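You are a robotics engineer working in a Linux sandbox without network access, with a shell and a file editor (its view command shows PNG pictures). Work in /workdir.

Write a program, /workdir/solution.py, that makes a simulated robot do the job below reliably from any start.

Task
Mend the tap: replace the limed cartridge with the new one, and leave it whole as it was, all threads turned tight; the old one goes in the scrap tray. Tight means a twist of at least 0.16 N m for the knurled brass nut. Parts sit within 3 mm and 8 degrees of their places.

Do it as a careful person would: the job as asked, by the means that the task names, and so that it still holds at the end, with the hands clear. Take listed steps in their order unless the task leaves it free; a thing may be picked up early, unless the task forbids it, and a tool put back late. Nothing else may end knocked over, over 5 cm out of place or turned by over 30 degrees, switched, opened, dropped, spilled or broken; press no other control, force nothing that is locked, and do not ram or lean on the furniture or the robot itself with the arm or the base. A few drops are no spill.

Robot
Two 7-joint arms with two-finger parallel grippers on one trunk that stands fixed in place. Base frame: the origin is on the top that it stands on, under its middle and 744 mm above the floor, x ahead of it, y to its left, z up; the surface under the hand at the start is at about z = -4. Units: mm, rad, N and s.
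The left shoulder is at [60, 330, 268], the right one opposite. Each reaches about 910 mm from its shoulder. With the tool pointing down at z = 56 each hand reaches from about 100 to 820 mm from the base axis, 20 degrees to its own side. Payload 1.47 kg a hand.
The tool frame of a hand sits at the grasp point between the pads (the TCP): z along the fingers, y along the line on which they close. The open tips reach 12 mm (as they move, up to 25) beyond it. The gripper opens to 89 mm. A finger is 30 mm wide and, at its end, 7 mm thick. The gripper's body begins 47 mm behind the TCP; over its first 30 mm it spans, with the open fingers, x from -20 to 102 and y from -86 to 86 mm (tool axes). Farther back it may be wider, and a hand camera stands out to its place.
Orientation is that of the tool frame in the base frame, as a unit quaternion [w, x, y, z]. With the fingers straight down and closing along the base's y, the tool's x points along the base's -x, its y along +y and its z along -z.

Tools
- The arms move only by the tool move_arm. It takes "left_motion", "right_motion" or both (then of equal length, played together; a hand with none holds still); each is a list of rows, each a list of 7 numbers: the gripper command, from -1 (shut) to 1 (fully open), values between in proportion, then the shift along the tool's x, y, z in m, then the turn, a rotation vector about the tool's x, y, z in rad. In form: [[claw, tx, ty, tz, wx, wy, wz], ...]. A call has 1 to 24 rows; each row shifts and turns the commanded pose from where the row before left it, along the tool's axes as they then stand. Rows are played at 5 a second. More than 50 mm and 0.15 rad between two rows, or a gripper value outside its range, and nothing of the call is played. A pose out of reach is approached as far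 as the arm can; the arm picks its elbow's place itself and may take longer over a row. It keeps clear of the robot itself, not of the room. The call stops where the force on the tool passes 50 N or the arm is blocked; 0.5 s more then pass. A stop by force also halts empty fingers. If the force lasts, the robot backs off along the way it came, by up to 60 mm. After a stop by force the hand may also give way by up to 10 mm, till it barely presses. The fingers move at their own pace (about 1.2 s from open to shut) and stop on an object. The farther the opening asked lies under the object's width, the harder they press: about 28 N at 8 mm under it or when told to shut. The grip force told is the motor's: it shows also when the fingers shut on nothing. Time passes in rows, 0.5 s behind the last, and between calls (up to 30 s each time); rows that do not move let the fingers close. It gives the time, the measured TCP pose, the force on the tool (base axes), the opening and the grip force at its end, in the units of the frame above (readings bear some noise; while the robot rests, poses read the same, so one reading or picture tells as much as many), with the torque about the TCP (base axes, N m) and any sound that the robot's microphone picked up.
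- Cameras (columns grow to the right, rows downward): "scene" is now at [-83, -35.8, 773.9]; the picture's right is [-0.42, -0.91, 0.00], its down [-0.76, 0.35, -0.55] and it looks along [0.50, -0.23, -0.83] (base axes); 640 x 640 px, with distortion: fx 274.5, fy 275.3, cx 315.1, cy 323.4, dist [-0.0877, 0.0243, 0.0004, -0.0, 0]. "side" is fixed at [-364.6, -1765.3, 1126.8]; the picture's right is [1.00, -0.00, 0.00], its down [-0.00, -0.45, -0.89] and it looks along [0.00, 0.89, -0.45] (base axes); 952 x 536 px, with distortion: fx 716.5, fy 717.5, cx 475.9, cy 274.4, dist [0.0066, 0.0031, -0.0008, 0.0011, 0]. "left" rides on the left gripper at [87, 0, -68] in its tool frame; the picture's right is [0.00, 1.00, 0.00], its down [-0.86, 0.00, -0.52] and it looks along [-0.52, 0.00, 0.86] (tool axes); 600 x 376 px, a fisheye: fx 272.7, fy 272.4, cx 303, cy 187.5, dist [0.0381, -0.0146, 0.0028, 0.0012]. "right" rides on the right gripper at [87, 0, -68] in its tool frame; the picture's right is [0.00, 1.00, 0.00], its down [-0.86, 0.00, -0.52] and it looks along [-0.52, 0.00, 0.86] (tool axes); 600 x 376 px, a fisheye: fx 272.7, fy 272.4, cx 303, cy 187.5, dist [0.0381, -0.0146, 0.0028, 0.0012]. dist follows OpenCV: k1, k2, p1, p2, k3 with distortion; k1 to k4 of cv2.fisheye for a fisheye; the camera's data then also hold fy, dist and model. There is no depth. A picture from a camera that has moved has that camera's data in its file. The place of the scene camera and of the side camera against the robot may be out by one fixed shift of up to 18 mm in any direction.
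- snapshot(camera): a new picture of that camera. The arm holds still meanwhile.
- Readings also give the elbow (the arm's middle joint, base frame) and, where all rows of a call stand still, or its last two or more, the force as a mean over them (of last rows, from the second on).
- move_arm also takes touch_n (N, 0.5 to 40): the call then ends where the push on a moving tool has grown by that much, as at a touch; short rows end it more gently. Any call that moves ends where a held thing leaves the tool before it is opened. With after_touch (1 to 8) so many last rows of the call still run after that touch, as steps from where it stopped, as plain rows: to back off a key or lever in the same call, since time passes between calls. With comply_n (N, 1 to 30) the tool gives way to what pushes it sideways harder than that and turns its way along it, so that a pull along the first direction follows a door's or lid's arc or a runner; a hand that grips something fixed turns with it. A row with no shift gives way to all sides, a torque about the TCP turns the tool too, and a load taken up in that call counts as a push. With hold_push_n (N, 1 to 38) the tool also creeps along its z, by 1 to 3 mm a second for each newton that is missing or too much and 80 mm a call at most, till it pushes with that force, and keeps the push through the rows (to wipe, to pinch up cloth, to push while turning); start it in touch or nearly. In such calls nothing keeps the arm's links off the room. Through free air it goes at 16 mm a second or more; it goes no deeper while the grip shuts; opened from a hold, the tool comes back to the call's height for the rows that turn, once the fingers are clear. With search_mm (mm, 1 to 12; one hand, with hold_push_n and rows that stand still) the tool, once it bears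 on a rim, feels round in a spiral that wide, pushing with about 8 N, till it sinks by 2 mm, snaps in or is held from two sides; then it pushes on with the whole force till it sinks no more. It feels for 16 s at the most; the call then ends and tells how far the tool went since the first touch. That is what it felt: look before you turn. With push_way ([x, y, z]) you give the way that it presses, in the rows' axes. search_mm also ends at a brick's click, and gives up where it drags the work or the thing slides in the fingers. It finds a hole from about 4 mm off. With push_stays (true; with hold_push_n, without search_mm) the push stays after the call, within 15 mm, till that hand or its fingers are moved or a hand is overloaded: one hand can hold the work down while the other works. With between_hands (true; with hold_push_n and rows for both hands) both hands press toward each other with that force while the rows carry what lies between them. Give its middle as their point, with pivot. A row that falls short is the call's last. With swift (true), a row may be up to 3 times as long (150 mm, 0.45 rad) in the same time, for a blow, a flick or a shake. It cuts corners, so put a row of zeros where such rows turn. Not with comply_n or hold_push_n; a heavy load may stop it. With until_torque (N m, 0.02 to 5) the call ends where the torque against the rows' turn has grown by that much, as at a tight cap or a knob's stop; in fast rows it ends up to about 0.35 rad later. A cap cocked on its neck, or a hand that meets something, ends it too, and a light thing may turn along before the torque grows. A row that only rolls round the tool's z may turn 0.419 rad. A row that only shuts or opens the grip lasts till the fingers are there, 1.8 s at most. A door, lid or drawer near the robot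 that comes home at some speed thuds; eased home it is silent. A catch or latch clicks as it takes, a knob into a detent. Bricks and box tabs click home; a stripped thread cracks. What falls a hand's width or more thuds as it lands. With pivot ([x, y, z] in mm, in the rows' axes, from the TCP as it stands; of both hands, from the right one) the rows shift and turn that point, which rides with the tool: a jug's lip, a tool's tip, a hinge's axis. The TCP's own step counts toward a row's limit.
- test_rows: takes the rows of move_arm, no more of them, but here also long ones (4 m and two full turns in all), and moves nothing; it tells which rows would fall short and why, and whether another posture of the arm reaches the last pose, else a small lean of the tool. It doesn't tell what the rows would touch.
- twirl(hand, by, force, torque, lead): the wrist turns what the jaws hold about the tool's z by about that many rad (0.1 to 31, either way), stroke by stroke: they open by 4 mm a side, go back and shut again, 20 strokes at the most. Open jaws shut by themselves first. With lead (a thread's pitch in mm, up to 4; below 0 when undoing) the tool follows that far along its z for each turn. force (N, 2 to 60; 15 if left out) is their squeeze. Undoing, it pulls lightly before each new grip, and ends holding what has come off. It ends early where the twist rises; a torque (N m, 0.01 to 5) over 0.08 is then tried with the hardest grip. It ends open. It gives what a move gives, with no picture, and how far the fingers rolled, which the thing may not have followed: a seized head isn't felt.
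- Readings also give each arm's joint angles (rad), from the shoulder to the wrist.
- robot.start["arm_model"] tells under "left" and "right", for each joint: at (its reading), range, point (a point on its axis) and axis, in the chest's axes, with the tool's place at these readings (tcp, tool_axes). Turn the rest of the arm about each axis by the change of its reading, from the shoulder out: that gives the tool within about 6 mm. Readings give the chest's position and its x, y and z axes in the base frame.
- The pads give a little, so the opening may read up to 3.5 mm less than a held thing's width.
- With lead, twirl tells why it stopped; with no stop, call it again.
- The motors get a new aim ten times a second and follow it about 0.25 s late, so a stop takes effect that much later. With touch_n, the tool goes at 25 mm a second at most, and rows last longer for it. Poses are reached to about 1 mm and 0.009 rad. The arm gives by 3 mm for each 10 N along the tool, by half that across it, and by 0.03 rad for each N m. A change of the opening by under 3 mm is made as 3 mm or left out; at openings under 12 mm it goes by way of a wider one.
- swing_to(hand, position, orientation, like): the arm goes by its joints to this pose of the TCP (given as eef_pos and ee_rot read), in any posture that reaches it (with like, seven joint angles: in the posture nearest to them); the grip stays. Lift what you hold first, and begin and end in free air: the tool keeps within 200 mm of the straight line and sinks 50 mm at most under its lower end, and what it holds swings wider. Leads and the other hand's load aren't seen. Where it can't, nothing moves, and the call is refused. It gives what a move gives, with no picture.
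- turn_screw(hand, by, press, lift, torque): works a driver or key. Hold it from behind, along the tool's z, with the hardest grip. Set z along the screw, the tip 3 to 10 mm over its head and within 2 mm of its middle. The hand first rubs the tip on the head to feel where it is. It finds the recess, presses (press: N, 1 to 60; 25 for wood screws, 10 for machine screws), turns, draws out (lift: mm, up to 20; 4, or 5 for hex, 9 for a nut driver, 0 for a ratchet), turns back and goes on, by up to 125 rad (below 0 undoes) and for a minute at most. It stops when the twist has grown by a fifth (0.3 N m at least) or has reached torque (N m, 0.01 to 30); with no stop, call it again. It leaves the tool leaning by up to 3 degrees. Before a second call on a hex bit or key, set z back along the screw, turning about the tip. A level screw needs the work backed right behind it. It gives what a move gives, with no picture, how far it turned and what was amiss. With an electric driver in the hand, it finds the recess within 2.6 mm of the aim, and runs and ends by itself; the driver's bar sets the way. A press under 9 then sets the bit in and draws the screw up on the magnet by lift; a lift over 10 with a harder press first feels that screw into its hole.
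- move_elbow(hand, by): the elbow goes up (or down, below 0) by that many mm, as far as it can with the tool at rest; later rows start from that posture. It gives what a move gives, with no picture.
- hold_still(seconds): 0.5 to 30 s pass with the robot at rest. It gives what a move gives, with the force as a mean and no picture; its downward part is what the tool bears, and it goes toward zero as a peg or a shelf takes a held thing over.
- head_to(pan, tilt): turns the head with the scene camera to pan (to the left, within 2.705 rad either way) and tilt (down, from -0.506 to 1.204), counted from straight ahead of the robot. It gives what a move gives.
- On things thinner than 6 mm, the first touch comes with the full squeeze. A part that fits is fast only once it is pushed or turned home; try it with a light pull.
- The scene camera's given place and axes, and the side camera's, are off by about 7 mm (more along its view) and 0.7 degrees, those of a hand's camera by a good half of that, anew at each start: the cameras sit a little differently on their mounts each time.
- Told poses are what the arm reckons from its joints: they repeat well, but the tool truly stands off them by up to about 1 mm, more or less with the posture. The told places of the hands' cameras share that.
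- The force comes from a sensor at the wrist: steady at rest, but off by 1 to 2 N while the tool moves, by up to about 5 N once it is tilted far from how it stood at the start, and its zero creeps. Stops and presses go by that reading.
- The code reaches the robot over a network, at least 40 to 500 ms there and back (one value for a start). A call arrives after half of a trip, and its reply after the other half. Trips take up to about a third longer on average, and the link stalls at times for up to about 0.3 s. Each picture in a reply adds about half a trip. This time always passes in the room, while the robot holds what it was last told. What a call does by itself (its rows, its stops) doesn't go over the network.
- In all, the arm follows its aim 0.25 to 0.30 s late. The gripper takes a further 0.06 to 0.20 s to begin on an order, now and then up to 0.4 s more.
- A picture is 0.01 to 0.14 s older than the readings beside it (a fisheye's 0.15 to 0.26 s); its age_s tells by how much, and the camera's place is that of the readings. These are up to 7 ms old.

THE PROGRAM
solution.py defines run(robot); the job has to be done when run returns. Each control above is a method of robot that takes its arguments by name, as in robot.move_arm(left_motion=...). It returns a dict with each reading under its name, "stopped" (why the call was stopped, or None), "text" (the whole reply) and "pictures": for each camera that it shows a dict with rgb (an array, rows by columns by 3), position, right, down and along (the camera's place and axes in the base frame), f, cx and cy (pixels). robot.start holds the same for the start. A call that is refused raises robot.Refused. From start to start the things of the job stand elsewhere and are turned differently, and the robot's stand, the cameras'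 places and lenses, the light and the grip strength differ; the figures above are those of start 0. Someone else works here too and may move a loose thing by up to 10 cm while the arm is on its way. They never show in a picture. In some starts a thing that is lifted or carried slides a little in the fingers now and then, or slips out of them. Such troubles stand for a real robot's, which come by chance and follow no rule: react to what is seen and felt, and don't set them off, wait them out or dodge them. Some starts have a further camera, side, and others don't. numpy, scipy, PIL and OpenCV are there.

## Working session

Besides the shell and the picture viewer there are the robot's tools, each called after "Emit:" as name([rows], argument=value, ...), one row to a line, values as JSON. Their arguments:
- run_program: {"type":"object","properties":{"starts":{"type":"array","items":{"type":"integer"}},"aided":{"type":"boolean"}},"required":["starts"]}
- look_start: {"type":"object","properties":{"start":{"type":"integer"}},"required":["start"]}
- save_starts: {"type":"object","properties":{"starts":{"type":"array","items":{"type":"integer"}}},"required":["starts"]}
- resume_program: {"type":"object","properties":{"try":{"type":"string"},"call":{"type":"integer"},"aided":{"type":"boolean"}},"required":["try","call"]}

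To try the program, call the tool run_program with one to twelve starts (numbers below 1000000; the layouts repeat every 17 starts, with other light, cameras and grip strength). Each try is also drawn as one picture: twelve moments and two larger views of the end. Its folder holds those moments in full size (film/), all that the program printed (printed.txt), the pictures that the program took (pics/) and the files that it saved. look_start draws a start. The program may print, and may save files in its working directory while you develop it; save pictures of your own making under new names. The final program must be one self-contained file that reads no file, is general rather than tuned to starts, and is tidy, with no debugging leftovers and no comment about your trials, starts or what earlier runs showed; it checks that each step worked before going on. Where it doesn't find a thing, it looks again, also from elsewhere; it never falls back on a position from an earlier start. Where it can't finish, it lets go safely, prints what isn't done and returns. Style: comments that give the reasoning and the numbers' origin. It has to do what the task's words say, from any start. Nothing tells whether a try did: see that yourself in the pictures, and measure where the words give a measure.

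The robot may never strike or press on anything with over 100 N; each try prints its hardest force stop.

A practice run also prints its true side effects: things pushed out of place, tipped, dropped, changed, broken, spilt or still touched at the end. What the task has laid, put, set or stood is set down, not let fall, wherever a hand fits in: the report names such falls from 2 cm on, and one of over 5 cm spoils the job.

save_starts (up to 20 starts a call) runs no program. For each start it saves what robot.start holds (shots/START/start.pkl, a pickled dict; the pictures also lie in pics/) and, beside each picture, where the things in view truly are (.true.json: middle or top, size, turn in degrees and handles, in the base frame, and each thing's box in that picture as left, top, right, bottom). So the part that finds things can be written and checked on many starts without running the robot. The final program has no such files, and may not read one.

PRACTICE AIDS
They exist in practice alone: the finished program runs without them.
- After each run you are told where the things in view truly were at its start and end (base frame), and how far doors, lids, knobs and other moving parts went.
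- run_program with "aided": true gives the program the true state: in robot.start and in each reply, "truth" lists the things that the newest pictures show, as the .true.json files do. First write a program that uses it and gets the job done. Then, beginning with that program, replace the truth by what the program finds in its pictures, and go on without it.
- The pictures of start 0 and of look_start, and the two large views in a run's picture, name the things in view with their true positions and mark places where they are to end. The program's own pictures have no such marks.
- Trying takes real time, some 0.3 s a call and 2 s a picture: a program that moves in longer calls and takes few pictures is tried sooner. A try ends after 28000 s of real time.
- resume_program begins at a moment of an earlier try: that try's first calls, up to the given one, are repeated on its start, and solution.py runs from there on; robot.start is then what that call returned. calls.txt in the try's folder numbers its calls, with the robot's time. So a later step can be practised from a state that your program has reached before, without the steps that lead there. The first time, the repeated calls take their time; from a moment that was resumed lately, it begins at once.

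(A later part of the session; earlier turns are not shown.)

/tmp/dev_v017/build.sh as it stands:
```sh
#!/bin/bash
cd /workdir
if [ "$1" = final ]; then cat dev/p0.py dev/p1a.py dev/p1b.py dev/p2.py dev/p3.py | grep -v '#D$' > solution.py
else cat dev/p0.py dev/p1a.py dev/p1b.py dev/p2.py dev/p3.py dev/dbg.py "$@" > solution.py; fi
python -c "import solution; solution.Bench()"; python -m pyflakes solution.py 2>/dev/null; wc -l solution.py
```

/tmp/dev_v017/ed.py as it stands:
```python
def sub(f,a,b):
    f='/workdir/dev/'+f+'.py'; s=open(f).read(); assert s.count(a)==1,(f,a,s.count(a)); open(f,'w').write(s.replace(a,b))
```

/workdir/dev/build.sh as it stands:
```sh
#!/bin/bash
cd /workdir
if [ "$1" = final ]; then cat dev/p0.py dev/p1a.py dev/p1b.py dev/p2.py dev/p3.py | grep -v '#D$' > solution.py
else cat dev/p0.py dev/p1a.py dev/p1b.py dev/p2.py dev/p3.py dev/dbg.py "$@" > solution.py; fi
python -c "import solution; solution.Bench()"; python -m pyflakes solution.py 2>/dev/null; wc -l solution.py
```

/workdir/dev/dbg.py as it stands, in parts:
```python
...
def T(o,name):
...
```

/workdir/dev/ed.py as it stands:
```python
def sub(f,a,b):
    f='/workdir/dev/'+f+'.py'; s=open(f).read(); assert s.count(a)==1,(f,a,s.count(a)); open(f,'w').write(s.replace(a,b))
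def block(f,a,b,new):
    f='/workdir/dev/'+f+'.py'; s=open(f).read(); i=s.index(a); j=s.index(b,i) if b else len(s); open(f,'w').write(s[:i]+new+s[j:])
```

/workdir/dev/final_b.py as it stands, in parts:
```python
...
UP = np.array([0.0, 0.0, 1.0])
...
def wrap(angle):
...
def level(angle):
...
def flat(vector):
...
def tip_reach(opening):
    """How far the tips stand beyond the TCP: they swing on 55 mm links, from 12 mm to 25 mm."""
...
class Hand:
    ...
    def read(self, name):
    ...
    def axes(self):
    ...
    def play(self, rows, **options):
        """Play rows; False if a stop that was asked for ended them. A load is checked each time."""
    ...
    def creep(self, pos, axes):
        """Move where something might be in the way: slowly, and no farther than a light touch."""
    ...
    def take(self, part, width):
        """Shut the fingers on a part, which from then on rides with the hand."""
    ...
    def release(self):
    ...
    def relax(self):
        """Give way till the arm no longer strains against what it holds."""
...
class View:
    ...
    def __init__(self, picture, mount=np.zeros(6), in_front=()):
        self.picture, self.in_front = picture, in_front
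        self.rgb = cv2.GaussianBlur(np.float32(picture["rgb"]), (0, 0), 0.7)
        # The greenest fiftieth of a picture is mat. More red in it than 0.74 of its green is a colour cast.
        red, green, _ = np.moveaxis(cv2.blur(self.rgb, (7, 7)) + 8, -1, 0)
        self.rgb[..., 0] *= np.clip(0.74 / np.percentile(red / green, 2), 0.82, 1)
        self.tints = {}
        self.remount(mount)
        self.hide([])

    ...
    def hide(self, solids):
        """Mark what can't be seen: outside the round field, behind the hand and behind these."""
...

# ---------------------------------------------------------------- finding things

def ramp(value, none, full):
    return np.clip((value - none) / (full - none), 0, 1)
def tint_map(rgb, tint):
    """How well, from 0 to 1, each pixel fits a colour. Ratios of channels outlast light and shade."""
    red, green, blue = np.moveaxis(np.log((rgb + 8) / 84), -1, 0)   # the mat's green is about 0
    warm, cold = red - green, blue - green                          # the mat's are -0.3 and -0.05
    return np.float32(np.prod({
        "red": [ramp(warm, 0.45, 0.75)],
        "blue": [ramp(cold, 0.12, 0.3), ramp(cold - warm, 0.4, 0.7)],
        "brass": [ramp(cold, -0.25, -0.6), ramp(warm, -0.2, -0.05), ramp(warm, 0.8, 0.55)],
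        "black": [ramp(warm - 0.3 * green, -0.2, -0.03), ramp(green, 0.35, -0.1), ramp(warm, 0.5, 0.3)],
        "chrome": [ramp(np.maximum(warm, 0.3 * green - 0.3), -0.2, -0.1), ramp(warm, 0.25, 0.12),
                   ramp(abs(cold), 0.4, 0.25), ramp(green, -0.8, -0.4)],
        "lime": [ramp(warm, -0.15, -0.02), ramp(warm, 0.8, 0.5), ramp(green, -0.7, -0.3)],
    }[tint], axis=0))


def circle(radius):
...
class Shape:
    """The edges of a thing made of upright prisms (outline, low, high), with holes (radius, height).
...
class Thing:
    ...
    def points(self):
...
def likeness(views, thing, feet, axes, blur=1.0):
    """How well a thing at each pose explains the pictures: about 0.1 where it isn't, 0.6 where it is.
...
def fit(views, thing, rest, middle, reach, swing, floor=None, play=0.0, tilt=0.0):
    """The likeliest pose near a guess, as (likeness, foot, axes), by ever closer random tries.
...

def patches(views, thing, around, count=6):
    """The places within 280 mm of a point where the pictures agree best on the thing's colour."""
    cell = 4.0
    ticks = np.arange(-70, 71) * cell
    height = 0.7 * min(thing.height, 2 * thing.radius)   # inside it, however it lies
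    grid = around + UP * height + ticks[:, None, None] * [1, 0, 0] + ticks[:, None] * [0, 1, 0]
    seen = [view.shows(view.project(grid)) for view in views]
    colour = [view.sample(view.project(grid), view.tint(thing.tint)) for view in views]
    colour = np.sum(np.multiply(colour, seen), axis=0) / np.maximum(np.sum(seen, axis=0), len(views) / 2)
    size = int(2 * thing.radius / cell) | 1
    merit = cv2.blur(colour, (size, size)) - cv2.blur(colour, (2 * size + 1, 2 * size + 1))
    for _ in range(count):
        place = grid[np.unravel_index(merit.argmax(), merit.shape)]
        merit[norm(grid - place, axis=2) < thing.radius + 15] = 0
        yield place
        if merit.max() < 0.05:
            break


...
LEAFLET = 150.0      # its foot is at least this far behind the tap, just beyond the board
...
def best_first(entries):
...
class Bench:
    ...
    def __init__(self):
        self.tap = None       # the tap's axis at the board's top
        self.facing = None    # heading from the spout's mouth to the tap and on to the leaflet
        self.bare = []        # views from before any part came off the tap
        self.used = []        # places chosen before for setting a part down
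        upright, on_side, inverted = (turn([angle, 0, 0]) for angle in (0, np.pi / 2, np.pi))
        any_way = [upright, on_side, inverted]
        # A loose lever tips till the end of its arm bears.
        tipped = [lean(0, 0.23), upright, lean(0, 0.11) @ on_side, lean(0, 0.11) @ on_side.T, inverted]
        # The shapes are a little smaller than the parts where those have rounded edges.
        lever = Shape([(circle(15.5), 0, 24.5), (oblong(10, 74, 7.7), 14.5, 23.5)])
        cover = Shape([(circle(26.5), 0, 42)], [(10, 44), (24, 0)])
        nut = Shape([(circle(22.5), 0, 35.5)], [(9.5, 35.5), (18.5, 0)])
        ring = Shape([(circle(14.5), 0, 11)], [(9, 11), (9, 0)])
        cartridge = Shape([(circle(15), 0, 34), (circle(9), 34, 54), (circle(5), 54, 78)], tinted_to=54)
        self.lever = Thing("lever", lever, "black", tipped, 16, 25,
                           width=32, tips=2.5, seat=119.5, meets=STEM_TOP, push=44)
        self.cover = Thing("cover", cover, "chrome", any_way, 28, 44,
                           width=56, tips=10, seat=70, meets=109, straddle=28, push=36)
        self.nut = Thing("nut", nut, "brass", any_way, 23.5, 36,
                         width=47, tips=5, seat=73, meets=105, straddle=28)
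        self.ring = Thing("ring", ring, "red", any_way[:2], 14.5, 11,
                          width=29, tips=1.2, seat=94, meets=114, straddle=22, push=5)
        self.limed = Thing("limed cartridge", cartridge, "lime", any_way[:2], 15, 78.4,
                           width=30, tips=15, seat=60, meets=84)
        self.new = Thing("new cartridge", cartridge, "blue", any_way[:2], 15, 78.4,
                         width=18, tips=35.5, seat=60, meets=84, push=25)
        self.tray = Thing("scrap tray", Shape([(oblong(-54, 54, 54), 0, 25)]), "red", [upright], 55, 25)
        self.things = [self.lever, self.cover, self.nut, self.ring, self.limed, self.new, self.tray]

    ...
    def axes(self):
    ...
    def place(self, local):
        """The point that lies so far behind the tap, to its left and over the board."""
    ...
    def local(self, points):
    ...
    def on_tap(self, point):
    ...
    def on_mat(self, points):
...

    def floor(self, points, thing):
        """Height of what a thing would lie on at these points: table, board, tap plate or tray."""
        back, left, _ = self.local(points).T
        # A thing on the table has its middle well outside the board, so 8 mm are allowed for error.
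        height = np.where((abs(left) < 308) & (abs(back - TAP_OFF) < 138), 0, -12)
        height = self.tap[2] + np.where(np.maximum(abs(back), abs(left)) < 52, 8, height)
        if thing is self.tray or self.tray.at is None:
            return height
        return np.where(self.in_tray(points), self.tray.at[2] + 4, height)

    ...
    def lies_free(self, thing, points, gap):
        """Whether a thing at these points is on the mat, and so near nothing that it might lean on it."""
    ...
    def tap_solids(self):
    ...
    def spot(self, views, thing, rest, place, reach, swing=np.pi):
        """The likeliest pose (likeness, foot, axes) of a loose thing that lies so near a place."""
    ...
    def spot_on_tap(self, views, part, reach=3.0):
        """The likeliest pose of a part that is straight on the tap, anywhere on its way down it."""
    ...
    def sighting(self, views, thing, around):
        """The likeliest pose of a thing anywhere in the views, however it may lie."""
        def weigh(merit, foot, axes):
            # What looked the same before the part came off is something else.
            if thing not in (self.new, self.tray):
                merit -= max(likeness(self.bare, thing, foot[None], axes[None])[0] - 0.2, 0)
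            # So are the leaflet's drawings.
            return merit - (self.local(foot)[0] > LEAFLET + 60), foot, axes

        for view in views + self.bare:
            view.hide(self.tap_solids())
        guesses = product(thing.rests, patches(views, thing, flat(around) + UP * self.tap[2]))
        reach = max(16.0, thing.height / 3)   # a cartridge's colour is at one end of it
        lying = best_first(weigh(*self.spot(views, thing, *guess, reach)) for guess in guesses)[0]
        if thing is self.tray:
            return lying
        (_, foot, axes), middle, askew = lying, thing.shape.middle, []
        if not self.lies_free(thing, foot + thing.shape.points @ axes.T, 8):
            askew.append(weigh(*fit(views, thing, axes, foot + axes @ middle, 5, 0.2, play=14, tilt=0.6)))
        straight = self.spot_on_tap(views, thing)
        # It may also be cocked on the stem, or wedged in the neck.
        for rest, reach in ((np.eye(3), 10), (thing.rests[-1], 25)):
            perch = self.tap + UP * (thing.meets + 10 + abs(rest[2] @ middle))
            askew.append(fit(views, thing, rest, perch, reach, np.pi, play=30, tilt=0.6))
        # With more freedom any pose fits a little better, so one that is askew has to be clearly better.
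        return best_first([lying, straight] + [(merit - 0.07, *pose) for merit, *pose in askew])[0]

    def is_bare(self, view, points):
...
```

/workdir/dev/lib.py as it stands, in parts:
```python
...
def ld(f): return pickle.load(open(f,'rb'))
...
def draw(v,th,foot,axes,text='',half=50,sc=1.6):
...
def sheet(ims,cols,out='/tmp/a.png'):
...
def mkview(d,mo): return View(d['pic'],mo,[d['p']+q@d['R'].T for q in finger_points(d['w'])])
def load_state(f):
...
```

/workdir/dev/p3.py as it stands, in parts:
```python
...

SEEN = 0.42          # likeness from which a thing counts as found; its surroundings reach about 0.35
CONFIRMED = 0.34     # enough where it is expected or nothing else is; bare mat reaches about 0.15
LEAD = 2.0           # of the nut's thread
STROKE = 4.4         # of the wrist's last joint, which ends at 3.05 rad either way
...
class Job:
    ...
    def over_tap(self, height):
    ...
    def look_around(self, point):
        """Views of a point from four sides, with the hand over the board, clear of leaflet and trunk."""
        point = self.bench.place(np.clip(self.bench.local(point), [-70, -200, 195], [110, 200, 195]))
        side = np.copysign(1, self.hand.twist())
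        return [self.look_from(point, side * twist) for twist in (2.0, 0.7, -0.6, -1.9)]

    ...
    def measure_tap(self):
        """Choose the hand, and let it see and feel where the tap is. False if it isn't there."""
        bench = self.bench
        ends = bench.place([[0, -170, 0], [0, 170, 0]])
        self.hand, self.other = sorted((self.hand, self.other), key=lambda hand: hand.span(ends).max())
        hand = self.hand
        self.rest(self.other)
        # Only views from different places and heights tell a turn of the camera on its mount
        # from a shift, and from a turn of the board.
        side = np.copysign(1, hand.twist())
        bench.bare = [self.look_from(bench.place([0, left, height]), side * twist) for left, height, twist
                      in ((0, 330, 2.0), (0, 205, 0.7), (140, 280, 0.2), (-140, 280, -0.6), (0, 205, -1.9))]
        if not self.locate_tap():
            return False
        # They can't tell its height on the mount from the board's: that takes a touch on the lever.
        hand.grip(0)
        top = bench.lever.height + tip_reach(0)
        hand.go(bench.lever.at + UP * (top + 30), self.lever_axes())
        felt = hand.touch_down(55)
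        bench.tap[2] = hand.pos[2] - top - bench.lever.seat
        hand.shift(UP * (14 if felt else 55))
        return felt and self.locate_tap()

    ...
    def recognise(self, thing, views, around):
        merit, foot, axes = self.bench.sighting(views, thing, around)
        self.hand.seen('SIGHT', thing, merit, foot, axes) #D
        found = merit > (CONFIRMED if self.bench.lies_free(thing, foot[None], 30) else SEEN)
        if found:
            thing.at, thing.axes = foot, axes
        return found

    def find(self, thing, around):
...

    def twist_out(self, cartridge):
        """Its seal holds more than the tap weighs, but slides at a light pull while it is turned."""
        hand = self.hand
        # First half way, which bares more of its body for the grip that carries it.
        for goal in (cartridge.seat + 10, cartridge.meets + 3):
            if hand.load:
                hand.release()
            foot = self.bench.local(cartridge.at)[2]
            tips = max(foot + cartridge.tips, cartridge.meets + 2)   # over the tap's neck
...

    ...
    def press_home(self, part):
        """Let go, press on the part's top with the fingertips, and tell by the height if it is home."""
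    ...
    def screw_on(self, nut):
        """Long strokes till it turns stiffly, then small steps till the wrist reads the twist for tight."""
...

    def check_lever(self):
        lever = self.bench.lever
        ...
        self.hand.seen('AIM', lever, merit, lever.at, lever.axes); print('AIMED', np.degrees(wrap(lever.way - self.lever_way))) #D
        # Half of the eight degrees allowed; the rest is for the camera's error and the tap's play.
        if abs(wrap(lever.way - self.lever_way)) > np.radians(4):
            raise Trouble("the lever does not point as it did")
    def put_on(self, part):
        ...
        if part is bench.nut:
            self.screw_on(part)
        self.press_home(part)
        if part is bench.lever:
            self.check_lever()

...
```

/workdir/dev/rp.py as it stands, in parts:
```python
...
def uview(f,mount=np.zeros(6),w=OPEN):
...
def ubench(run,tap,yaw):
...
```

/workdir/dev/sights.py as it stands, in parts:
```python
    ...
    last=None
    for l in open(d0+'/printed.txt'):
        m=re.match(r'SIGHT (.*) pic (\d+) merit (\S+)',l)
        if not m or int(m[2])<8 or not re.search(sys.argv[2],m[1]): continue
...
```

```bash
cd /workdir && cp -r dev /tmp/dev_b && python - <<'E'
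exec(open('dev/ed.py').read())
sub('p1a',"""        # The greenest fiftieth of a picture is mat. More red in it than 0.74 of its green is a colour cast.
        red, green, _ = np.moveaxis(cv2.blur(self.rgb, (7, 7)) + 8, -1, 0)
        self.rgb[..., 0] *= np.clip(0.74 / np.percentile(red / green, 2), 0.82, 1)
""","""        # The greenest fiftieth of a picture is mat. Its red is 0.57 to 0.74 of its green, but for a cast.
        red, green, _ = np.moveaxis(cv2.blur(self.rgb, (7, 7)) + 8, -1, 0)
        share = np.percentile(red / green, 2)
        self.rgb[..., 0] *= np.clip(np.clip(share, 0.57, 0.74) / share, 0.82, 1.25)
""")
sub('p1b','[ramp(warm - 0.3 * green, -0.2, -0.03),','[ramp(warm - 0.45 * green, -0.15, 0.12),')
sub('p1b','def patches(views, thing, around, count=6):\n    """The places within 280 mm of a point where','def patches(views, thing, around, possible, count=6):\n    """The possible places within 280 mm of a point where')
sub('p1b',"""(2 * size + 1, 2 * size + 1))
""","""(2 * size + 1, 2 * size + 1))
    merit *= possible(grid)
""")
sub('p2','''    def floor(self, points, thing):''','''    def possible(self, points):
        """Where a loose thing could be: the robot's dark feet and the leaflet's drawings look like parts."""
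        from_feet = abs(points[..., None, :2] - FEET).max(axis=-1).min(axis=-1)
        return (from_feet > 90) & (points[..., 0] > 0) & (self.local(points)[..., 0] < LEAFLET + 60)

    def floor(self, points, thing):''')
sub('p2','''WAYS = ''','''FEET = np.array([[0, 0], [60, -330], [60, 330]])   # of trunk and arms, up to 160 mm wide
WAYS = ''')
sub('p2','''            # So are the leaflet's drawings.
            return merit - (self.local(foot)[0] > LEAFLET + 60), foot, axes
''','''            # On the bare mat there is nothing to mistake it for.
            merit += (SEEN - CONFIRMED) * self.lies_free(thing, foot[None], 30)
            return merit * self.possible(foot), foot, axes
''')
sub('p2','flat(around) + UP * self.tap[2]))','flat(around) + UP * self.tap[2], self.possible))')
K='''SEEN = 0.42          # likeness from which a thing counts as found; its surroundings reach about 0.35
CONFIRMED = 0.34     # enough where it is expected or nothing else is; bare mat reaches about 0.15
'''
sub('p3',K,'')
sub('p1b','finding things\n\n','finding things\n\n'+K+'\n\n')
sub('p3','''        found = merit > (CONFIRMED if self.bench.lies_free(thing, foot[None], 30) else SEEN)
        if found:
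            thing.at, thing.axes = foot, axes
        return found
''','''        if merit > SEEN:
            thing.at, thing.axes = foot, axes
        return merit > SEEN
''')
sub('p3','''        point = self.bench.place(np.clip(self.bench.local(point), [-70, -200, 195], [110, 200, 195]))
''','''        bench = self.bench
        # Closer over a part on the tap, the arm's error of 1 mm would set the views at odds.
        height = np.clip(bench.local(point)[2] + 130, 195, 250) if bench.on_tap(point) else 195
        point = bench.place(np.clip(bench.local(point), [-70, -200, height], [110, 200, height]))
''')
sub('p3',"""        # Half of the eight degrees allowed; the rest is for the camera's error and the tap's play.
        if abs(wrap(lever.way - self.lever_way)) > np.radians(4):""","""        # Five of the eight degrees allowed; the rest is for the camera's error and the tap's play.
        if abs(wrap(lever.way - self.lever_way)) > np.radians(5):""")
sub('p3','''    def check_lever(self):''','''    def aim_lever(self):
        """Its round hub turns a little in the grip; shut on its flat arm, the jaws set it straight."""
        hand, lever = self.hand, self.bench.lever
        hand.relax()
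        hand.release()
        # The arm is 15 mm wide and begins 14 mm over the foot; 55 mm out, the fingers are past the hub.
        hand.creep(self.over_tap(lever.seat + 12 + tip_reach(15)) + level(self.lever_way) * 55, hand.axes)
        hand.take(lever, 15)

    def check_lever(self):''')
sub('p3','''            self.screw_on(part)
        self.press_home(part)''','''            self.screw_on(part)
        elif part is bench.lever:
            self.aim_lever()
        self.press_home(part)''')
E
dev/build.sh; cat > /tmp/cal.py <<'E'
exec(open('/workdir/dev/lib.py').read())
done={}
for d0 in sorted(glob.glob('/workdir/runs/02[78]_start*')+glob.glob('/workdir/runs/0[34]*_start*')):
    f=d0+'/007.pkl'; s=d0.split('start')[1]
    if not os.path.exists(f) or s in done: continue
    d,B,_=load_state(f); V=[mkview(ld(f'{d0}/{i:03d}.pkl'),d['mount']) for i in range(2,7)]
    done[s]=round(float(B.spot_on_tap(V,B.lever,15)[0]),2)
print(sorted(done.values()),done['58203'],done['212'])
E
python /tmp/cal.py; export OMP_NUM_THREADS=1 OPENBLAS_NUM_THREADS=1; for k in 0 1; do (python dev/sights.py '0[34][017]' . $k > /tmp/s$k.txt 2>&1 &) ; done; sleep 500; cat /tmp/s0.txt /tmp/s1.txt
```

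```text
1676 solution.py
[0.43, 0.49, 0.49, 0.5, 0.5, 0.51, 0.51, 0.52, 0.53, 0.53, 0.55, 0.55, 0.56, 0.56, 0.56, 0.57, 0.57, 0.57, 0.57, 0.57, 0.57, 0.57, 0.57, 0.58, 0.58, 0.58, 0.59, 0.61, 0.62, 0.63] 0.49 0.57
031_start40 31 cover 0.48 (was 0.40) [-2.  4. -1.] 90 90 [-110.   91.   27.] 4s
24 1
031_start36 11 cover 0.64 (was 0.64) [ 0.  3. -5.] 0 10 [39. 68. 27.] 4s
031_start48 30 ring 0.69 (was 0.69) [-1. -1. -4.] 0 19 [ 20. -63.  10.] 3s
30 2
```

```bash
cd /workdir && cat > /tmp/a.py <<'E'
exec(open('/workdir/dev/rp.py').read())
for run,tap,yaw,first in (('039_start215',[358,-177,5],-82,436),('039_start212',[268,-191,6],-91,44)):
    B,m=ubench(run,tap,yaw)
    ids=[i for i in sorted(int(f.split('/')[-1][:3]) for f in glob.glob(f'runs/{run}/pics/*_right.png')) if i>=first][:20]
    for s in zip(*[iter(ids)]*4):
        V=[uview(f'runs/{run}/pics/{i:03d}_right.png',m) for i in s]
        mer,foot,ax=B.sighting(V,B.lever,V[0].hand); print(run,s[0],round(mer,2),foot.round(),np.degrees(np.arccos(min(ax[2,2],1))).round())
E
python /tmp/a.py; cat > dev/falses.py <<'E'
import sys
exec(open('/workdir/dev/lib.py').read())
import collections; cnt=collections.Counter(); n=0
for d0 in sorted(glob.glob('/workdir/runs/02[78]_start*')+glob.glob('/workdir/runs/0[34]*_start*'))[int(sys.argv[1])::2]:
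    places=[]
    for l in open(d0+'/printed.txt'):
        m=re.match(r'SIGHT (.*) pic (\d+) merit (\S+)',l)
        if not m or int(m[2])<8 or not os.path.exists(f'{d0}/{int(m[2]):03d}.pkl'): continue
        a=int(m[2]); d=ld(f'{d0}/{a:03d}.pkl')
        if any(norm(d['p']-p)<130 for p in places): continue
        places.append(d['p'])
        S=[load_state(f'{d0}/{i:03d}.pkl') for i in range(a-3,a+1)]; d,B,_=S[-1]; V=[s[2] for s in S]
        B.bare=[mkview(ld(f'{d0}/{i:03d}.pkl'),d['mount']) for i in range(2,7)]; n+=1
        for th in B.things:
            t=next((T(s[0],th.name) for s in S if T(s[0],th.name)),None)
            true=np.array(t['centre']) if t else th.at if th.at is not None else np.zeros(3)
            for v in V+B.bare: v.hide(B.tap_solids())
            best=(0,)
            for p in patches(V,th,flat(d['p'])+UP*B.tap[2],B.possible):
                if norm(flat(p-true))<60: continue
                for r in th.rests:
                    mer,foot,ax=B.spot(V,th,r,p,max(16,th.height/3))
                    if th not in (B.new,B.tray): mer-=max(likeness(B.bare,th,foot[None],ax[None])[0]-.2,0)
                    mer=(mer+.08*B.lies_free(th,foot[None],30))*B.possible(foot)
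                    if mer>best[0] and norm(flat(foot-true))>70: best=(mer,foot,ax)
            if best[0]>.42:
                mid=best[1]+best[2]@th.shape.middle
                near=min((q for s in S for q in s[0]['truth'] if 'centre' in q and 'board' not in q['name']),key=lambda q:norm(flat(mid-q['centre'])))
                print(d0[14:],a,th.name,f'{best[0]:.2f}',B.local(mid).round(),mid.round()[:2],near['name'],round(norm(flat(mid-near['centre']))),flush=True)
print('sets',n)
E
export OMP_NUM_THREADS=1 OPENBLAS_NUM_THREADS=1; for k in 0 1; do python dev/falses.py $k > /tmp/f$k.txt 2>&1 & done; wait; cat /tmp/f0.txt /tmp/f1.txt | sort -k3,3 -k4,4r | head -70
```

```text
039_start215 436 0.41 [ 359. -179.  124.] 0.0
039_start215 444 0.58 [ 359. -179.  122.] 0.0
039_start215 453 0.6 [ 359. -174.  123.] 0.0
039_start215 464 0.57 [ 358. -174.  123.] 0.0
039_start215 474 0.59 [ 359. -174.  124.] 0.0
039_start212 44 0.57 [327. -98.   9.] 13.0
039_start212 54 0.61 [327. -98.   9.] 13.0
039_start212 64 0.58 [327. -98.   9.] 13.0
039_start212 76 0.59 [328. -84.  22.] 90.0
039_start212 88 0.59 [327. -98.   9.] 13.0
Still running in the background as job /tmp/bash_jobs.1000/d4d5d76b5454 (pid 13392).
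```

```bash
cd /workdir && grep sets /tmp/f?.txt; cat /tmp/f0.txt /tmp/f1.txt | grep -v sets | sed 's/ cartridge//g; s/scrap //g' | awk '{print $3}' | sort | uniq -c; cat /tmp/f0.txt /tmp/f1.txt | grep -v sets | sed 's/ cartridge//g; s/scrap //g; s/  */ /g; s/\.\([] ]\)/\1/g' | sort -k4,4r | head -32
```

```text
/tmp/f0.txt:sets 33
/tmp/f1.txt:sets 35
      1 cover
      4 lever
      6 limed
      3 ring
027_start7 49 ring 0.49 [ -95 -124 19] [659 -66] limed 32
028_start12 124 limed 0.48 [ 38 248 15] [375 112] chrome tap cover 24
031_start40 13 limed 0.48 [ 49 -288 15] [146 -28] tray 119
027_start9 18 lever 0.44 [-115 -52 16] [319 261] tray 95
028_start7 30 ring 0.44 [ -70 -213 18] [748 -37] limed 25
031_start38 22 limed 0.44 [-129 -25 3] [173 -66] basin tap body 107
031_start39 38 lever 0.44 [-284 -247 4] [ 139 -362] tray 249
031_start48 30 limed 0.44 [ 69 248 15] [607 284] knurled brass nut 13
040_start213 23 lever 0.44 [ 57 222 15] [642 266] knurled brass nut 20
028_start16 57 ring 0.43 [ -3 -177 18] [ 247 -260] limed 42
031_start48 30 lever 0.43 [ 66 222 15] [586 268] knurled brass nut 19
028_start10 24 limed 0.42 [ 98 220 39] [315 133] chrome tap cover 16
028_start16 21 limed 0.42 [ 95 132 15] [339 50] knurled brass nut 18
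031_start35 14 cover 0.42 [-81 53 27] [ 160 -118] limed 13
```

```bash
cd /workdir && grep -E "new cartridge|ease" runs/040_start213/printed.txt | sed -E 's/ M \[[^]]*\]//; s/new cartridge/new/g; s/, /,/g' | cut -c1-175 | sed -n 4,34p; grep -n "lever" runs/040_start215/printed.txt | grep -E "still|take" | cut -c1-80
```

```text
take t 300.8 l [427.4,45.7,74.2] yaw -96 F [-0.1,0.1,1.2] w 18.0  | new [424.0,31.0,51.0] y-111.0 t2 in [-8.9,0.0,26.2] []
over t 304.8 l [424.9,193.5,186.3] yaw -115 F [0.1,0.0,-0.2] w 17.6  | new [421.0,186.0,160.0] y-130.0 t14 in [-8.6,-0.4,26.3] []
TOUCH new gap 26.8 off [0. 0. 0.] t 310.0 l [425.1,193.5,158.6] yaw -115 F [-1.2,-0.2,0.2] w 17.6  | new [421.0,185.0,132.0] y-131.0 t14 in [-9.4,-0.2,26.6] []
  ease t 310.9 l [425.3,193.9,158.4] yaw -120 F [-1.5,1.9,2.7] w 17.6  []
  ease t 311.7 l [424.0,193.0,155.9] yaw -126 F [-1.9,1.3,0.6] w 17.6  []
  ease t 312.5 l [424.3,193.3,155.0] yaw -132 F [-1.1,0.7,1.1] w 17.6  []
  ease t 313.4 l [423.9,193.8,154.2] yaw -138 F [-1.7,0.9,2.7] w 17.6  []
HOME new 15.2 t 328.9 l [427.1,188.1,189.2] yaw -138 F [-3.7,-3.7,25.4] w 0.0  | new [419.0,186.0,127.0] y-154.0 t16 in [-7.2,-5.0,62.1] []
Trying again: the new sits 15.2 mm off its place.
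RETRY t 333.1 l [425.4,193.0,201.8] yaw -138 F [0.0,-0.1,-0.1] w 0.0  | new [417.0,187.0,127.0] y-154.0 t17 in [-10.2,-1.4,74.8] []
SIGHT new pic 18 merit 0.60 [426.0,194.9,88.2] tilt 18 err [0.1,-0.1,-1.5] truetilt 17
take t 375.6 l [419.8,189.4,126.8] yaw -138 F [0.9,-1.0,0.5] w 29.5  | new [417.0,187.0,127.0] y-154.0 t17 in [-3.7,-0.1,-0.2] []
off t 377.6 l [420.3,190.2,166.6] yaw -138 F [0.0,0.1,-0.5] w 29.5  | new [417.0,188.0,166.0] y-154.0 t17 in [-3.9,-0.6,0.6] | body [411.0,214.0,53.0] y-147.0 t0 in [9.2,-23.8
down t 387.7 l [371.6,62.3,49.6] yaw -153 F [-0.3,-0.2,0.6] w 29.5  | new [368.0,61.0,51.0] y-168.0 t1 in [-4.0,-0.4,-0.2] []
SIGHT new pic 23 merit 0.66 [368.7,59.9,11.3] tilt 0 err [-0.3,-0.1,0.5] truetilt 0
still new pic 24 merit 0.61 [368.7,59.8,11.3] tilt 0 err [-0.3,-0.2,0.5] truetilt 0
still new pic 25 merit 0.53 [369.3,59.9,11.3] tilt 0 err [0.3,-0.1,0.5] truetilt 0
take t 429.6 l [369.3,60.0,72.3] yaw 172 F [-0.3,-0.3,0.7] w 17.6  | new [369.0,60.0,50.0] y-168.0 t0 in [-0.2,-0.1,22.3] []
take t 436.1 l [369.6,59.8,71.6] yaw -98 F [-0.6,-0.5,0.1] w 17.6  | new [369.0,60.0,51.0] y-168.0 t1 in [0.1,-0.6,20.6] []
over t 440.2 l [424.9,193.2,183.6] yaw -114 F [-0.5,-0.4,-0.4] w 17.6  | new [425.0,193.0,162.0] y176.0 t1 in [-0.1,0.3,21.6] []
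TOUCH new gap 19.0 off [0. 0. 0.] t 446.2 l [425.3,192.7,150.8] yaw -115 F [0.3,0.5,-1.9] w 17.6  | new [425.0,193.0,130.0] y175.0 t1 in [0.0,-0.5,20.8] []
  ease t 447.1 l [425.2,192.8,150.8] yaw -121 F [-0.5,0.7,-0.2] w 17.6  []
  ease t 447.9 l [425.1,192.9,150.1] yaw -126 F [-1.0,0.9,1.9] w 17.6  []
  ease t 448.7 l [425.1,192.7,148.7] yaw -132 F [-0.9,0.3,3.0] w 17.6  []
  ease t 449.6 l [425.1,193.0,147.3] yaw -138 F [-0.8,0.5,3.1] w 17.6  []
  ease t 450.4 l [424.8,193.0,145.8] yaw -144 F [-0.8,-1.0,2.9] w 17.6  []
HOME new -0.2 t 469.9 l [426.0,192.0,173.8] yaw -144 F [-8.1,3.0,24.1] w 0.0  | new [425.0,193.0,110.0] y146.0 t1 in [-1.1,-2.0,63.8] []
7:take t 55.2 r [356.8, -176.6, 150.8] yaw -172 F [0.4, -0.2, -0.2] M [0.0, -0.0
102:still lever pic 21 merit 0.69 [402.9, -31.2, 7.7] tilt 13 err [0.6, -0.2, 0.
103:still lever pic 22 merit 0.73 [402.3, -30.6, 7.7] tilt 13 err [0.1, -0.1, 0.
104:take t 616.4 r [396.6, -31.2, 34.1] yaw -172 F [-0.5, 0.6, -0.1] M [-0.09, -
```

```bash
cd /workdir && grep -E "new cartridge" runs/040_start213/printed.txt | sed -E 's/ M \[[^]]*\]//; s/new cartridge/new/g; s/, /,/g' | cut -c1-175 | head -4; grep -h "^still new" runs/02[678]*/printed.txt runs/0[34]*/printed.txt | sed -E 's/.*merit ([0-9.]+).*err \[([^,]*), ([^,]*),.*/\1 \2 \3/' | awk 'NF==3 && $1>0.3 {printf "%.0f\n", sqrt($2*$2+$3*$3)}' | sort -n | uniq -c | tr '\n' ';'; python - <<'E'
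exec(open('/workdir/dev/lib.py').read())
ims=[]
for n in (13,14):
    d,B,v=load_state(f'runs/040_start213/{n:03d}.pkl'); m,foot,ax=B.spot([v],B.new,B.new.axes,B.new.middle,8,.3); print(m,foot)
    ims.append(draw(v,B.new,foot,ax,str(n),130,1.2))
sheet(ims,2)
E
```

```text
SIGHT new pic 6 merit 0.63 [421.8,25.4,6.6] tilt 14 err [0.8,3.2,-5.4] truetilt 0
still new pic 13 merit 0.49 [422.6,27.7,15.0] tilt 14 err [1.7,5.5,3.0] truetilt 0
still new pic 14 merit 0.47 [421.5,32.2,15.0] tilt 14 err [0.5,10.0,3.0] truetilt 0
take t 300.8 l [427.4,45.7,74.2] yaw -96 F [-0.1,0.1,1.2] w 18.0  | new [424.0,31.0,51.0] y-111.0 t2 in [-8.9,0.0,26.2] []
     21 0;     57 1;     28 2;      1 6;      1 10;0.48729084181261484 [422.65  27.66  14.97]
0.4665763583055127 [421.46  32.16  14.97]
```

```bash
cd /workdir && python - <<'E'
exec(open('/workdir/dev/lib.py').read())
d0='runs/040_start213'; d,B,v=load_state(f'{d0}/007.pkl'); V=[mkview(ld(f'{d0}/{i:03d}.pkl'),d['mount']) for i in range(2,7)]
true=np.array([425,31,11.3]); print(B.tap,B.local(true),d['mount'])
m,foot,ax=B.spot(V,B.new,np.eye(3),true+UP*39,26); print(m,foot,B.lies_free(B.new,foot+B.new.shape.points,8),B.on_mat(foot+B.new.shape.points))
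m2,f2,a2=fit(V,B.new,ax,foot+UP*39,5,.2,play=14,tilt=.6); print(m2,f2,a2[:,2])
sheet([draw(v,B.new,foot,ax,'%.2f'%likeness([v],B.new,foot[None],ax[None])[0],55,2) for v in V]+[draw(v,B.new,f2,a2,'%.2f'%likeness([v],B.new,f2[None],a2[None])[0],55,2) for v in V],5)
E
```

```text
[424.95 193.32  11.32] [135.94 -88.71  -0.02] [-0.01  0.    0.   -2.38 -0.64  2.87]
0.6059656126046874 [423.94  30.44  11.32] False False
0.699794647573597 [422.19  26.59   8.71] [0.1  0.22 0.97]
```

View /tmp/a.png

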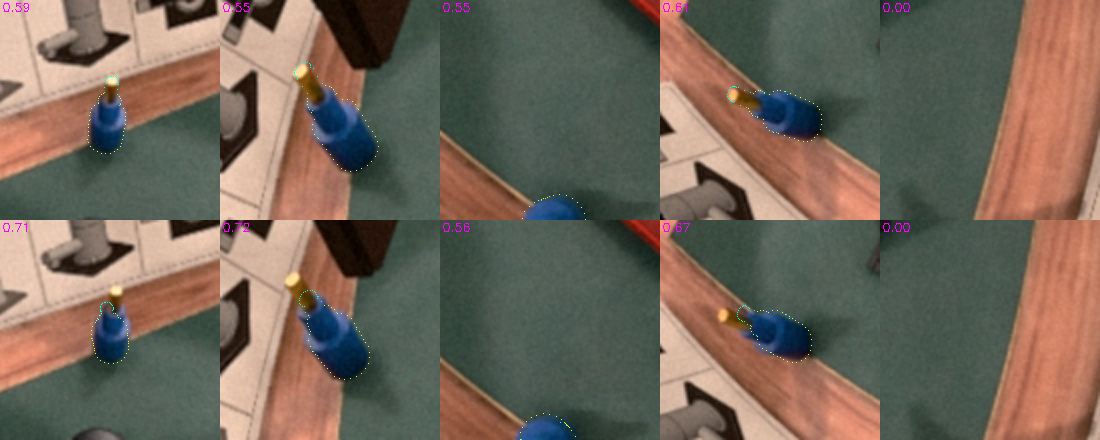

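```bash
cd /workdir && cat > /tmp/k.py <<'E'
exec(open('/workdir/dev/lib.py').read())
S={}
for d0 in sorted(glob.glob('/workdir/runs/02[78]_start*')+glob.glob('/workdir/runs/0[34]*_start*')):
    f=d0+'/007.pkl'; s=d0.split('start')[1]
    if not os.path.exists(f) or s in S: continue
    d,B,_=load_state(f); P=[ld(f'{d0}/{i:03d}.pkl') for i in range(2,7)]; V=[mkview(p,d['mount']) for p in P]
    t=next(T(p,'new cartridge') for p in P if T(p,'new cartridge')); S[s]=B,V,np.array(t['centre'])
for r,n,lo,h1,h2,st in ((15,9,0,34,54,5),(14.5,8.5,0,34,54,5),(14,8.5,0,34,54,5),(14,8,1,33.5,53.5,5),(13.5,8,1,33,53,4.5),(13,7.5,1,33,53,4.5)):
    sh=Shape([(circle(r),lo,h1),(circle(n),h1,h2),(circle(st),h2,78)],tinted_to=h2); R=[]
    for s,(B,V,c) in S.items():
        B.new.shape=sh; m,foot,ax=fit(V,B.new,np.eye(3),flat(c)+UP*(B.tap[2]+39),5,0)
        m2,f2,a2=fit(V,B.new,ax,foot+UP*39,5,.2,play=14,tilt=.6); R.append((m,m2-m,norm(flat(foot-c)),np.degrees(np.arccos(a2[2,2]))))
    R=np.array(R); print((r,n,lo,h1,h2,st),'mean',R.mean(0),'min',R[:,0].min().round(2),'max',R[:,1:].max(0),flush=True)
E
python /tmp/k.py
```

```text
(15, 9, 0, 34, 54, 5) mean [0.68 0.03 1.17 3.84] min 0.58 max [ 0.1   2.38 14.6 ]
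(14.5, 8.5, 0, 34, 54, 5) mean [0.69 0.02 1.19 3.39] min 0.59 max [0.09 2.37 9.4 ]
(14, 8.5, 0, 34, 54, 5) mean [0.69 0.02 1.29 3.17] min 0.58 max [0.09 2.53 7.08]
Still running in the background as job /tmp/bash_jobs.1000/e2e4f2f72645 (pid 13595).
```

```bash
cd /workdir && kill -- -$(cat /tmp/bash_jobs.1000/e2e4f2f72645/pid); python - <<'E'
exec(open('dev/ed.py').read())
sub('p2','Shape([(circle(15), 0, 34), (circle(9), 34, 54), (circle(5), 54, 78)], tinted_to=54)','Shape([(circle(14.5), 0, 34), (circle(8.5), 34, 54), (circle(5), 54, 78)], tinted_to=54)')
E
cat > /tmp/c.py <<'E'
import sys
exec(open('/workdir/dev/lib.py').read())
K={'limed cartridge':'limed','new cartridge':'new','scrap tray':'tray'}
for d0 in sorted(glob.glob('/workdir/runs/02[678]_start*')+glob.glob('/workdir/runs/0[34]*_start*'))[int(sys.argv[1])::2]:
    last=None
    for l in open(d0+'/printed.txt'):
        m=re.match(r'SIGHT (.*) pic (\d+) merit (\S+)',l)
        if not m or int(m[2])<8 or m[1]=='scrap tray' or not os.path.exists(f'{d0}/{int(m[2]):03d}.pkl'): continue
        a=int(m[2]); S=[load_state(f'{d0}/{i:03d}.pkl') for i in range(a-3,a+1)]; d,B,_=S[-1]; th=getattr(B,K.get(m[1],m[1]))
        t=next((T(s[0],m[1]) for s in S if T(s[0],m[1])),None)
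        key=(m[1],t and t['centre'])
        if key==last or not t or t['centre'][2]>B.tap[2]+70: continue
        last=key; V=[s[2] for s in S]; c=np.array(t['centre'],float)
        if B.lies_free(th,c[None],45) and B.on_mat(c+circle(40)): continue
        mer,foot,ax=best_first(B.spot(V,th,r,c,35 if th is B.lever else 10) for r in th.rests)[0]
        if B.lies_free(th,foot+th.shape.points@ax.T,8): continue
        m2,f2,a2=fit(V,th,ax,foot+ax@th.shape.middle,5,.2,play=14,tilt=.6)
        tl=lambda a:round(np.degrees(np.arccos(np.clip(a[2,2],-1,1))))
        if m2-mer>.05: print(f'{m2-mer:.2f}',m[1][:5],f'{mer:.2f} rest',tl(ax),'askew',tl(a2),'true',t['tilt'],'dz',round((f2+a2@th.shape.middle-foot-ax@th.shape.middle)[2]),flush=True)
E
export OMP_NUM_THREADS=1 OPENBLAS_NUM_THREADS=1; for k in 0 1; do timeout 550 python /tmp/c.py $k > /tmp/f$k.txt 2>&1 & done; wait; cat /tmp/f0.txt /tmp/f1.txt | sort | tr '\n' ';'
```

```text
0.05 lever 0.50 rest 90 askew 96 true 90 dz 0;0.05 ring 0.69 rest 0 askew 19 true 19 dz 0;0.07 lever 0.59 rest 90 askew 93 true 90 dz 1;0.12 limed 0.68 rest 90 askew 84 true 80 dz 6;0.13 limed 0.66 rest 90 askew 80 true 79 dz 7;0.13 limed 0.66 rest 90 askew 83 true 80 dz 7;0.15 cover 0.29 rest 180 askew 157 true 158 dz 7;0.15 limed 0.33 rest 0 askew 5 true 90 dz -10;0.17 limed 0.54 rest 90 askew 76 true 70 dz 14;0.18 limed 0.65 rest 90 askew 80 true 79 dz 7;0.19 limed 0.63 rest 90 askew 107 true 107 dz 0;0.24 limed 0.51 rest 90 askew 72 true 70 dz 13;0.25 new c 0.54 rest 90 askew 63 true 60 dz 14;
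```

```bash
cd /workdir && python - <<'E'
exec(open('dev/ed.py').read())
sub('p2','''        (_, foot, axes), middle, askew = lying, thing.shape.middle, []
        if not self.lies_free(thing, foot + thing.shape.points @ axes.T, 8):
            askew.append(weigh(*fit(views, thing, axes, foot + axes @ middle, 5, 0.2, play=14, tilt=0.6)))
        straight = self.spot_on_tap(views, thing)
        # It may also be cocked on the stem, or wedged in the neck.
        for rest, reach in ((np.eye(3), 10), (thing.rests[-1], 25)):
            perch = self.tap + UP * (thing.meets + 10 + abs(rest[2] @ middle))
            askew.append(fit(views, thing, rest, perch, reach, np.pi, play=30, tilt=0.6))
        # With more freedom any pose fits a little better, so one that is askew has to be clearly better.
        return best_first([lying, straight] + [(merit - 0.07, *pose) for merit, *pose in askew])[0]
''','''        (_, foot, axes), middle = lying, thing.shape.middle
        # With more freedom any pose fits better: by up to 0.07 for its lean and 0.04 for its height.
        poses = [lying]
        if not self.lies_free(thing, foot + thing.shape.points @ axes.T, 8):
            merit, *pose = fit(views, thing, axes, foot + axes @ middle, 5, 0.2, play=14, tilt=0.6)
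            poses.append(weigh(merit - 0.11, *pose))
        poses.append(self.spot_on_tap(views, thing))
        # It may also be cocked on the stem, or wedged in the neck.
        for rest, reach in ((np.eye(3), 10), (thing.rests[-1], 25)):
            perch = self.tap + UP * (thing.meets + 10 + abs(rest[2] @ middle))
            merit, *pose = fit(views, thing, rest, perch, reach, np.pi, play=30, tilt=0.6)
            poses.append((merit - 0.07, *pose))
        return best_first(poses)[0]
''')
sub('p3','tries=7','tries=10')
E
dev/build.sh; cat dev/inject2.py
```

```text
1679 solution.py
_go_over=Job.go_over; _rng=[]; _due=[None]; _cnt={}; _armed=[None]
def go_over(s,*a,**k):
    h=s.hand
    if h.load and _armed[0] is not h.grasp[0]:
        if not _rng: _rng.append(np.random.default_rng(int(abs(s.bench.tap).sum())+SEED))
        r=_rng[0]; _armed[0]=h.grasp[0]; n=h.load.name; _due[0]=None
        if r.random()<PROB.get(n,PROB.get('all',0)) and _cnt.get(n,0)<MOST: _due[0]=s.rig.reading['time']+r.uniform(*((1,5) if "cart" in n else (2,8)))
    return _go_over(s,*a,**k)
Job.go_over=go_over
_play2=Hand.play
def play2(s,rows,**k):
    if s.load and _due[0] and _armed[0] is s.grasp[0]:
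        i=max(int((_due[0]-s.rig.reading['time']-1)/0.2),0)
        if i<len(rows):
            _due[0]=None; n=s.load.name; _cnt[n]=_cnt.get(n,0)+1; c=min((s.opening+12)/OPEN*2-1,1)
            s.rig.do('move_arm',**{s.side+'_motion':(rows[:i]+[[c,*r[1:]] for r in rows[i:i+3]]+[[c,0,0,0,0,0,0]])[-24:]})
            print('INJECT',n,JOB.bench.local(s.pos).round().tolist())
            return _play2(s,[s.row()])
    return _play2(s,rows,**k)
Hand.play=play2
```

Emit:
run_program(starts=[212,215,58203,213], aided=true)

```text
start 212: the program ran to its end; ended at 844 s after 463 calls; force stops 0; side effects: none; picture: runs/041_start212/film.png
truly, at the start (base frame, mm): new cartridge middle [390.0, -303.0, 45.0], turned -137.0 degrees; chrome tap cover middle [268.0, -191.0, 98.0], turned -91.0 degrees; black tap lever middle [239.0, -191.0, 138.0], turned -91.0 degrees; scrap tray top [216.0, -355.0, 9.0], turned -91.0 degrees; tap leaflet middle [572.0, -84.0, 126.0], turned -92.0 degrees; basin tap body middle [244.0, -191.0, 47.0], turned -91.0 degrees; tap work board middle [278.0, -191.0, 6.0], turned -91.0 degrees; scrap tray middle [216.0, -355.0, 18.0], turned -91.0 degrees
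truly, at the end (base frame, mm): new cartridge middle [269.0, -191.0, 105.0], turned -175.0 degrees; chrome tap cover middle [268.0, -191.0, 98.0], turned -67.0 degrees; black tap lever middle [239.0, -190.0, 138.0], turned -92.0 degrees; limed cartridge middle [212.0, -356.0, 49.0], turned 114.0 degrees; scrap tray top [216.0, -355.0, 9.0], turned -91.0 degrees; scrap tray middle [216.0, -355.0, 18.0], turned -91.0 degrees; basin tap body middle [244.0, -191.0, 47.0], turned -91.0 degrees; water jug middle [172.0, 630.0, 166.0], turned -71.0 degrees; steamer tank lid middle [384.0, 707.0, 208.0], turned to -0.0 degrees (shut 0.0, open 115.0); tap work board middle [279.0, -191.0, 6.0], turned -91.0 degrees; facial steamer middle [403.0, 707.0, 222.0], turned -91.0 degrees; facial steamer plug middle [585.0, 654.0, 208.0], turned -91.0 degrees; facial steamer cord middle [522.0, 652.0, 113.0]; tap leaflet middle [572.0, -84.0, 126.0], turned -92.0 degrees
truly, parts that move: steamer tank lid turns from 0 (shut) to 115 (open) degrees: -0 at the start, -0 to -0 on the way, -0 at the end; steamer switch turns from 0 (shut) to 16 (open) degrees: -0 at the start, -0 to -0 on the way, -0 at the end

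start 215: the program ran to its end; ended at 647 s after 383 calls; force stops 0; side effects: none; picture: runs/041_start215/film.png
truly, at the start (base frame, mm): new cartridge middle [474.0, -352.0, 43.0], turned -160.0 degrees; chrome tap cover middle [358.0, -177.0, 96.0], turned -82.0 degrees; black tap lever middle [328.0, -180.0, 136.0], turned -82.0 degrees; scrap tray top [330.0, -347.0, 8.0], turned -82.0 degrees; basin tap body middle [333.0, -180.0, 46.0], turned -82.0 degrees; tap leaflet middle [635.0, -69.0, 125.0], turned -87.0 degrees; tap work board middle [367.0, -175.0, 5.0], turned -82.0 degrees; scrap tray middle [330.0, -347.0, 17.0], turned -82.0 degrees; red t-shirt middle [398.0, -797.0, 24.0], its own corners (two of the hem, then the upper outer ends) [[320.0, -812.0, -7.0], [390.0, -794.0, -7.0], [460.0, -888.0, -7.0], [333.0, -728.0, -7.0]], the middle of its top edge [484.0, -808.0, -3.0], 21% lying open
truly, at the end (base frame, mm): new cartridge middle [358.0, -176.0, 103.0], turned -159.0 degrees; chrome tap cover middle [358.0, -176.0, 96.0], turned -139.0 degrees; black tap lever middle [329.0, -180.0, 136.0], turned -83.0 degrees; limed cartridge middle [338.0, -348.0, 47.0], turned 104.0 degrees; scrap tray top [330.0, -347.0, 8.0], turned -82.0 degrees; scrap tray middle [330.0, -347.0, 17.0], turned -82.0 degrees; basin tap body middle [333.0, -179.0, 46.0], turned -82.0 degrees; water jug middle [140.0, 622.0, 165.0], turned -62.0 degrees; steamer tank lid middle [339.0, 729.0, 207.0], turned to -0.0 degrees (shut 0.0, open 115.0); tap work board middle [368.0, -175.0, 5.0], turned -82.0 degrees; facial steamer middle [358.0, 731.0, 221.0], turned -82.0 degrees; facial steamer plug middle [545.0, 706.0, 207.0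], turned -82.0 degrees; facial steamer cord middle [483.0, 696.0, 112.0]
truly, parts that move: steamer tank lid turns from 0 (shut) to 115 (open) degrees: -0 at the start, -0 to -0 on the way, -0 at the end; steamer switch turns from 0 (shut) to 16 (open) degrees: -0 at the start, -0 to -0 on the way, -0 at the end

start 58203: the program ran to its end; ended at 685 s after 392 calls; force stops 0; side effects: none; picture: runs/041_start58203/film.png
truly, at the start (base frame, mm): new cartridge middle [430.0, -216.0, 43.0], turned 82.0 degrees; chrome tap cover middle [303.0, -129.0, 96.0], turned -98.0 degrees; black tap lever middle [273.0, -124.0, 136.0], turned -98.0 degrees; scrap tray top [229.0, -285.0, 8.0], turned -98.0 degrees; basin tap body middle [278.0, -125.0, 46.0], turned -98.0 degrees; tap leaflet middle [581.0, -182.0, 125.0], turned -95.0 degrees; tap work board middle [313.0, -130.0, 5.0], turned -98.0 degrees
truly, at the end (base frame, mm): new cartridge middle [303.0, -128.0, 103.0], turned 44.0 degrees; chrome tap cover middle [303.0, -128.0, 96.0], turned -113.0 degrees; black tap lever middle [273.0, -125.0, 136.0], turned -97.0 degrees; limed cartridge middle [224.0, -282.0, 47.0], turned 122.0 degrees; scrap tray top [230.0, -284.0, 8.0], turned -98.0 degrees; scrap tray middle [230.0, -284.0, 16.0], turned -98.0 degrees; basin tap body middle [278.0, -125.0, 46.0], turned -98.0 degrees; tap work board middle [313.0, -130.0, 5.0], turned -98.0 degrees; water jug middle [312.0, 699.0, 164.0], turned -78.0 degrees; tap leaflet middle [581.0, -182.0, 125.0], turned -95.0 degrees; steamer tank lid middle [532.0, 748.0, 207.0], turned to -0.0 degrees (shut 0.0, open 115.0); facial steamer middle [551.0, 745.0, 221.0], turned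 -98.0 degrees
truly, parts that move: steamer tank lid turns from 0 (shut) to 115 (open) degrees: -0 at the start, -0 to -0 on the way, -0 at the end

start 213: the program ran to its end; ended at 670 s after 399 calls; force stops 0; side effects: none; picture: runs/041_start213/film.png
truly, at the start (base frame, mm): new cartridge middle [425.0, 31.0, 50.0], turned -111.0 degrees; chrome tap cover middle [425.0, 193.0, 103.0], turned -147.0 degrees; black tap lever middle [409.0, 218.0, 143.0], turned -147.0 degrees; scrap tray top [288.0, 171.0, 15.0], turned 114.0 degrees; tap leaflet middle [534.0, -88.0, 132.0], turned -149.0 degrees; basin tap body middle [411.0, 214.0, 53.0], turned -147.0 degrees; scrap tray middle [288.0, 171.0, 24.0], turned 114.0 degrees; tap work board middle [430.0, 185.0, 12.0], turned -147.0 degrees
truly, at the end (base frame, mm): new cartridge middle [425.0, 193.0, 110.0], turned -159.0 degrees; chrome tap cover middle [425.0, 193.0, 103.0], turned -91.0 degrees; black tap lever middle [408.0, 217.0, 143.0], turned -146.0 degrees; limed cartridge middle [297.0, 167.0, 54.0], turned 85.0 degrees; scrap tray top [289.0, 171.0, 15.0], turned 114.0 degrees; scrap tray middle [289.0, 171.0, 24.0], turned 114.0 degrees; basin tap body middle [411.0, 214.0, 53.0], turned -147.0 degrees; tap work board middle [431.0, 185.0, 12.0], turned -147.0 degrees; tap leaflet middle [534.0, -88.0, 132.0], turned -149.0 degrees
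```

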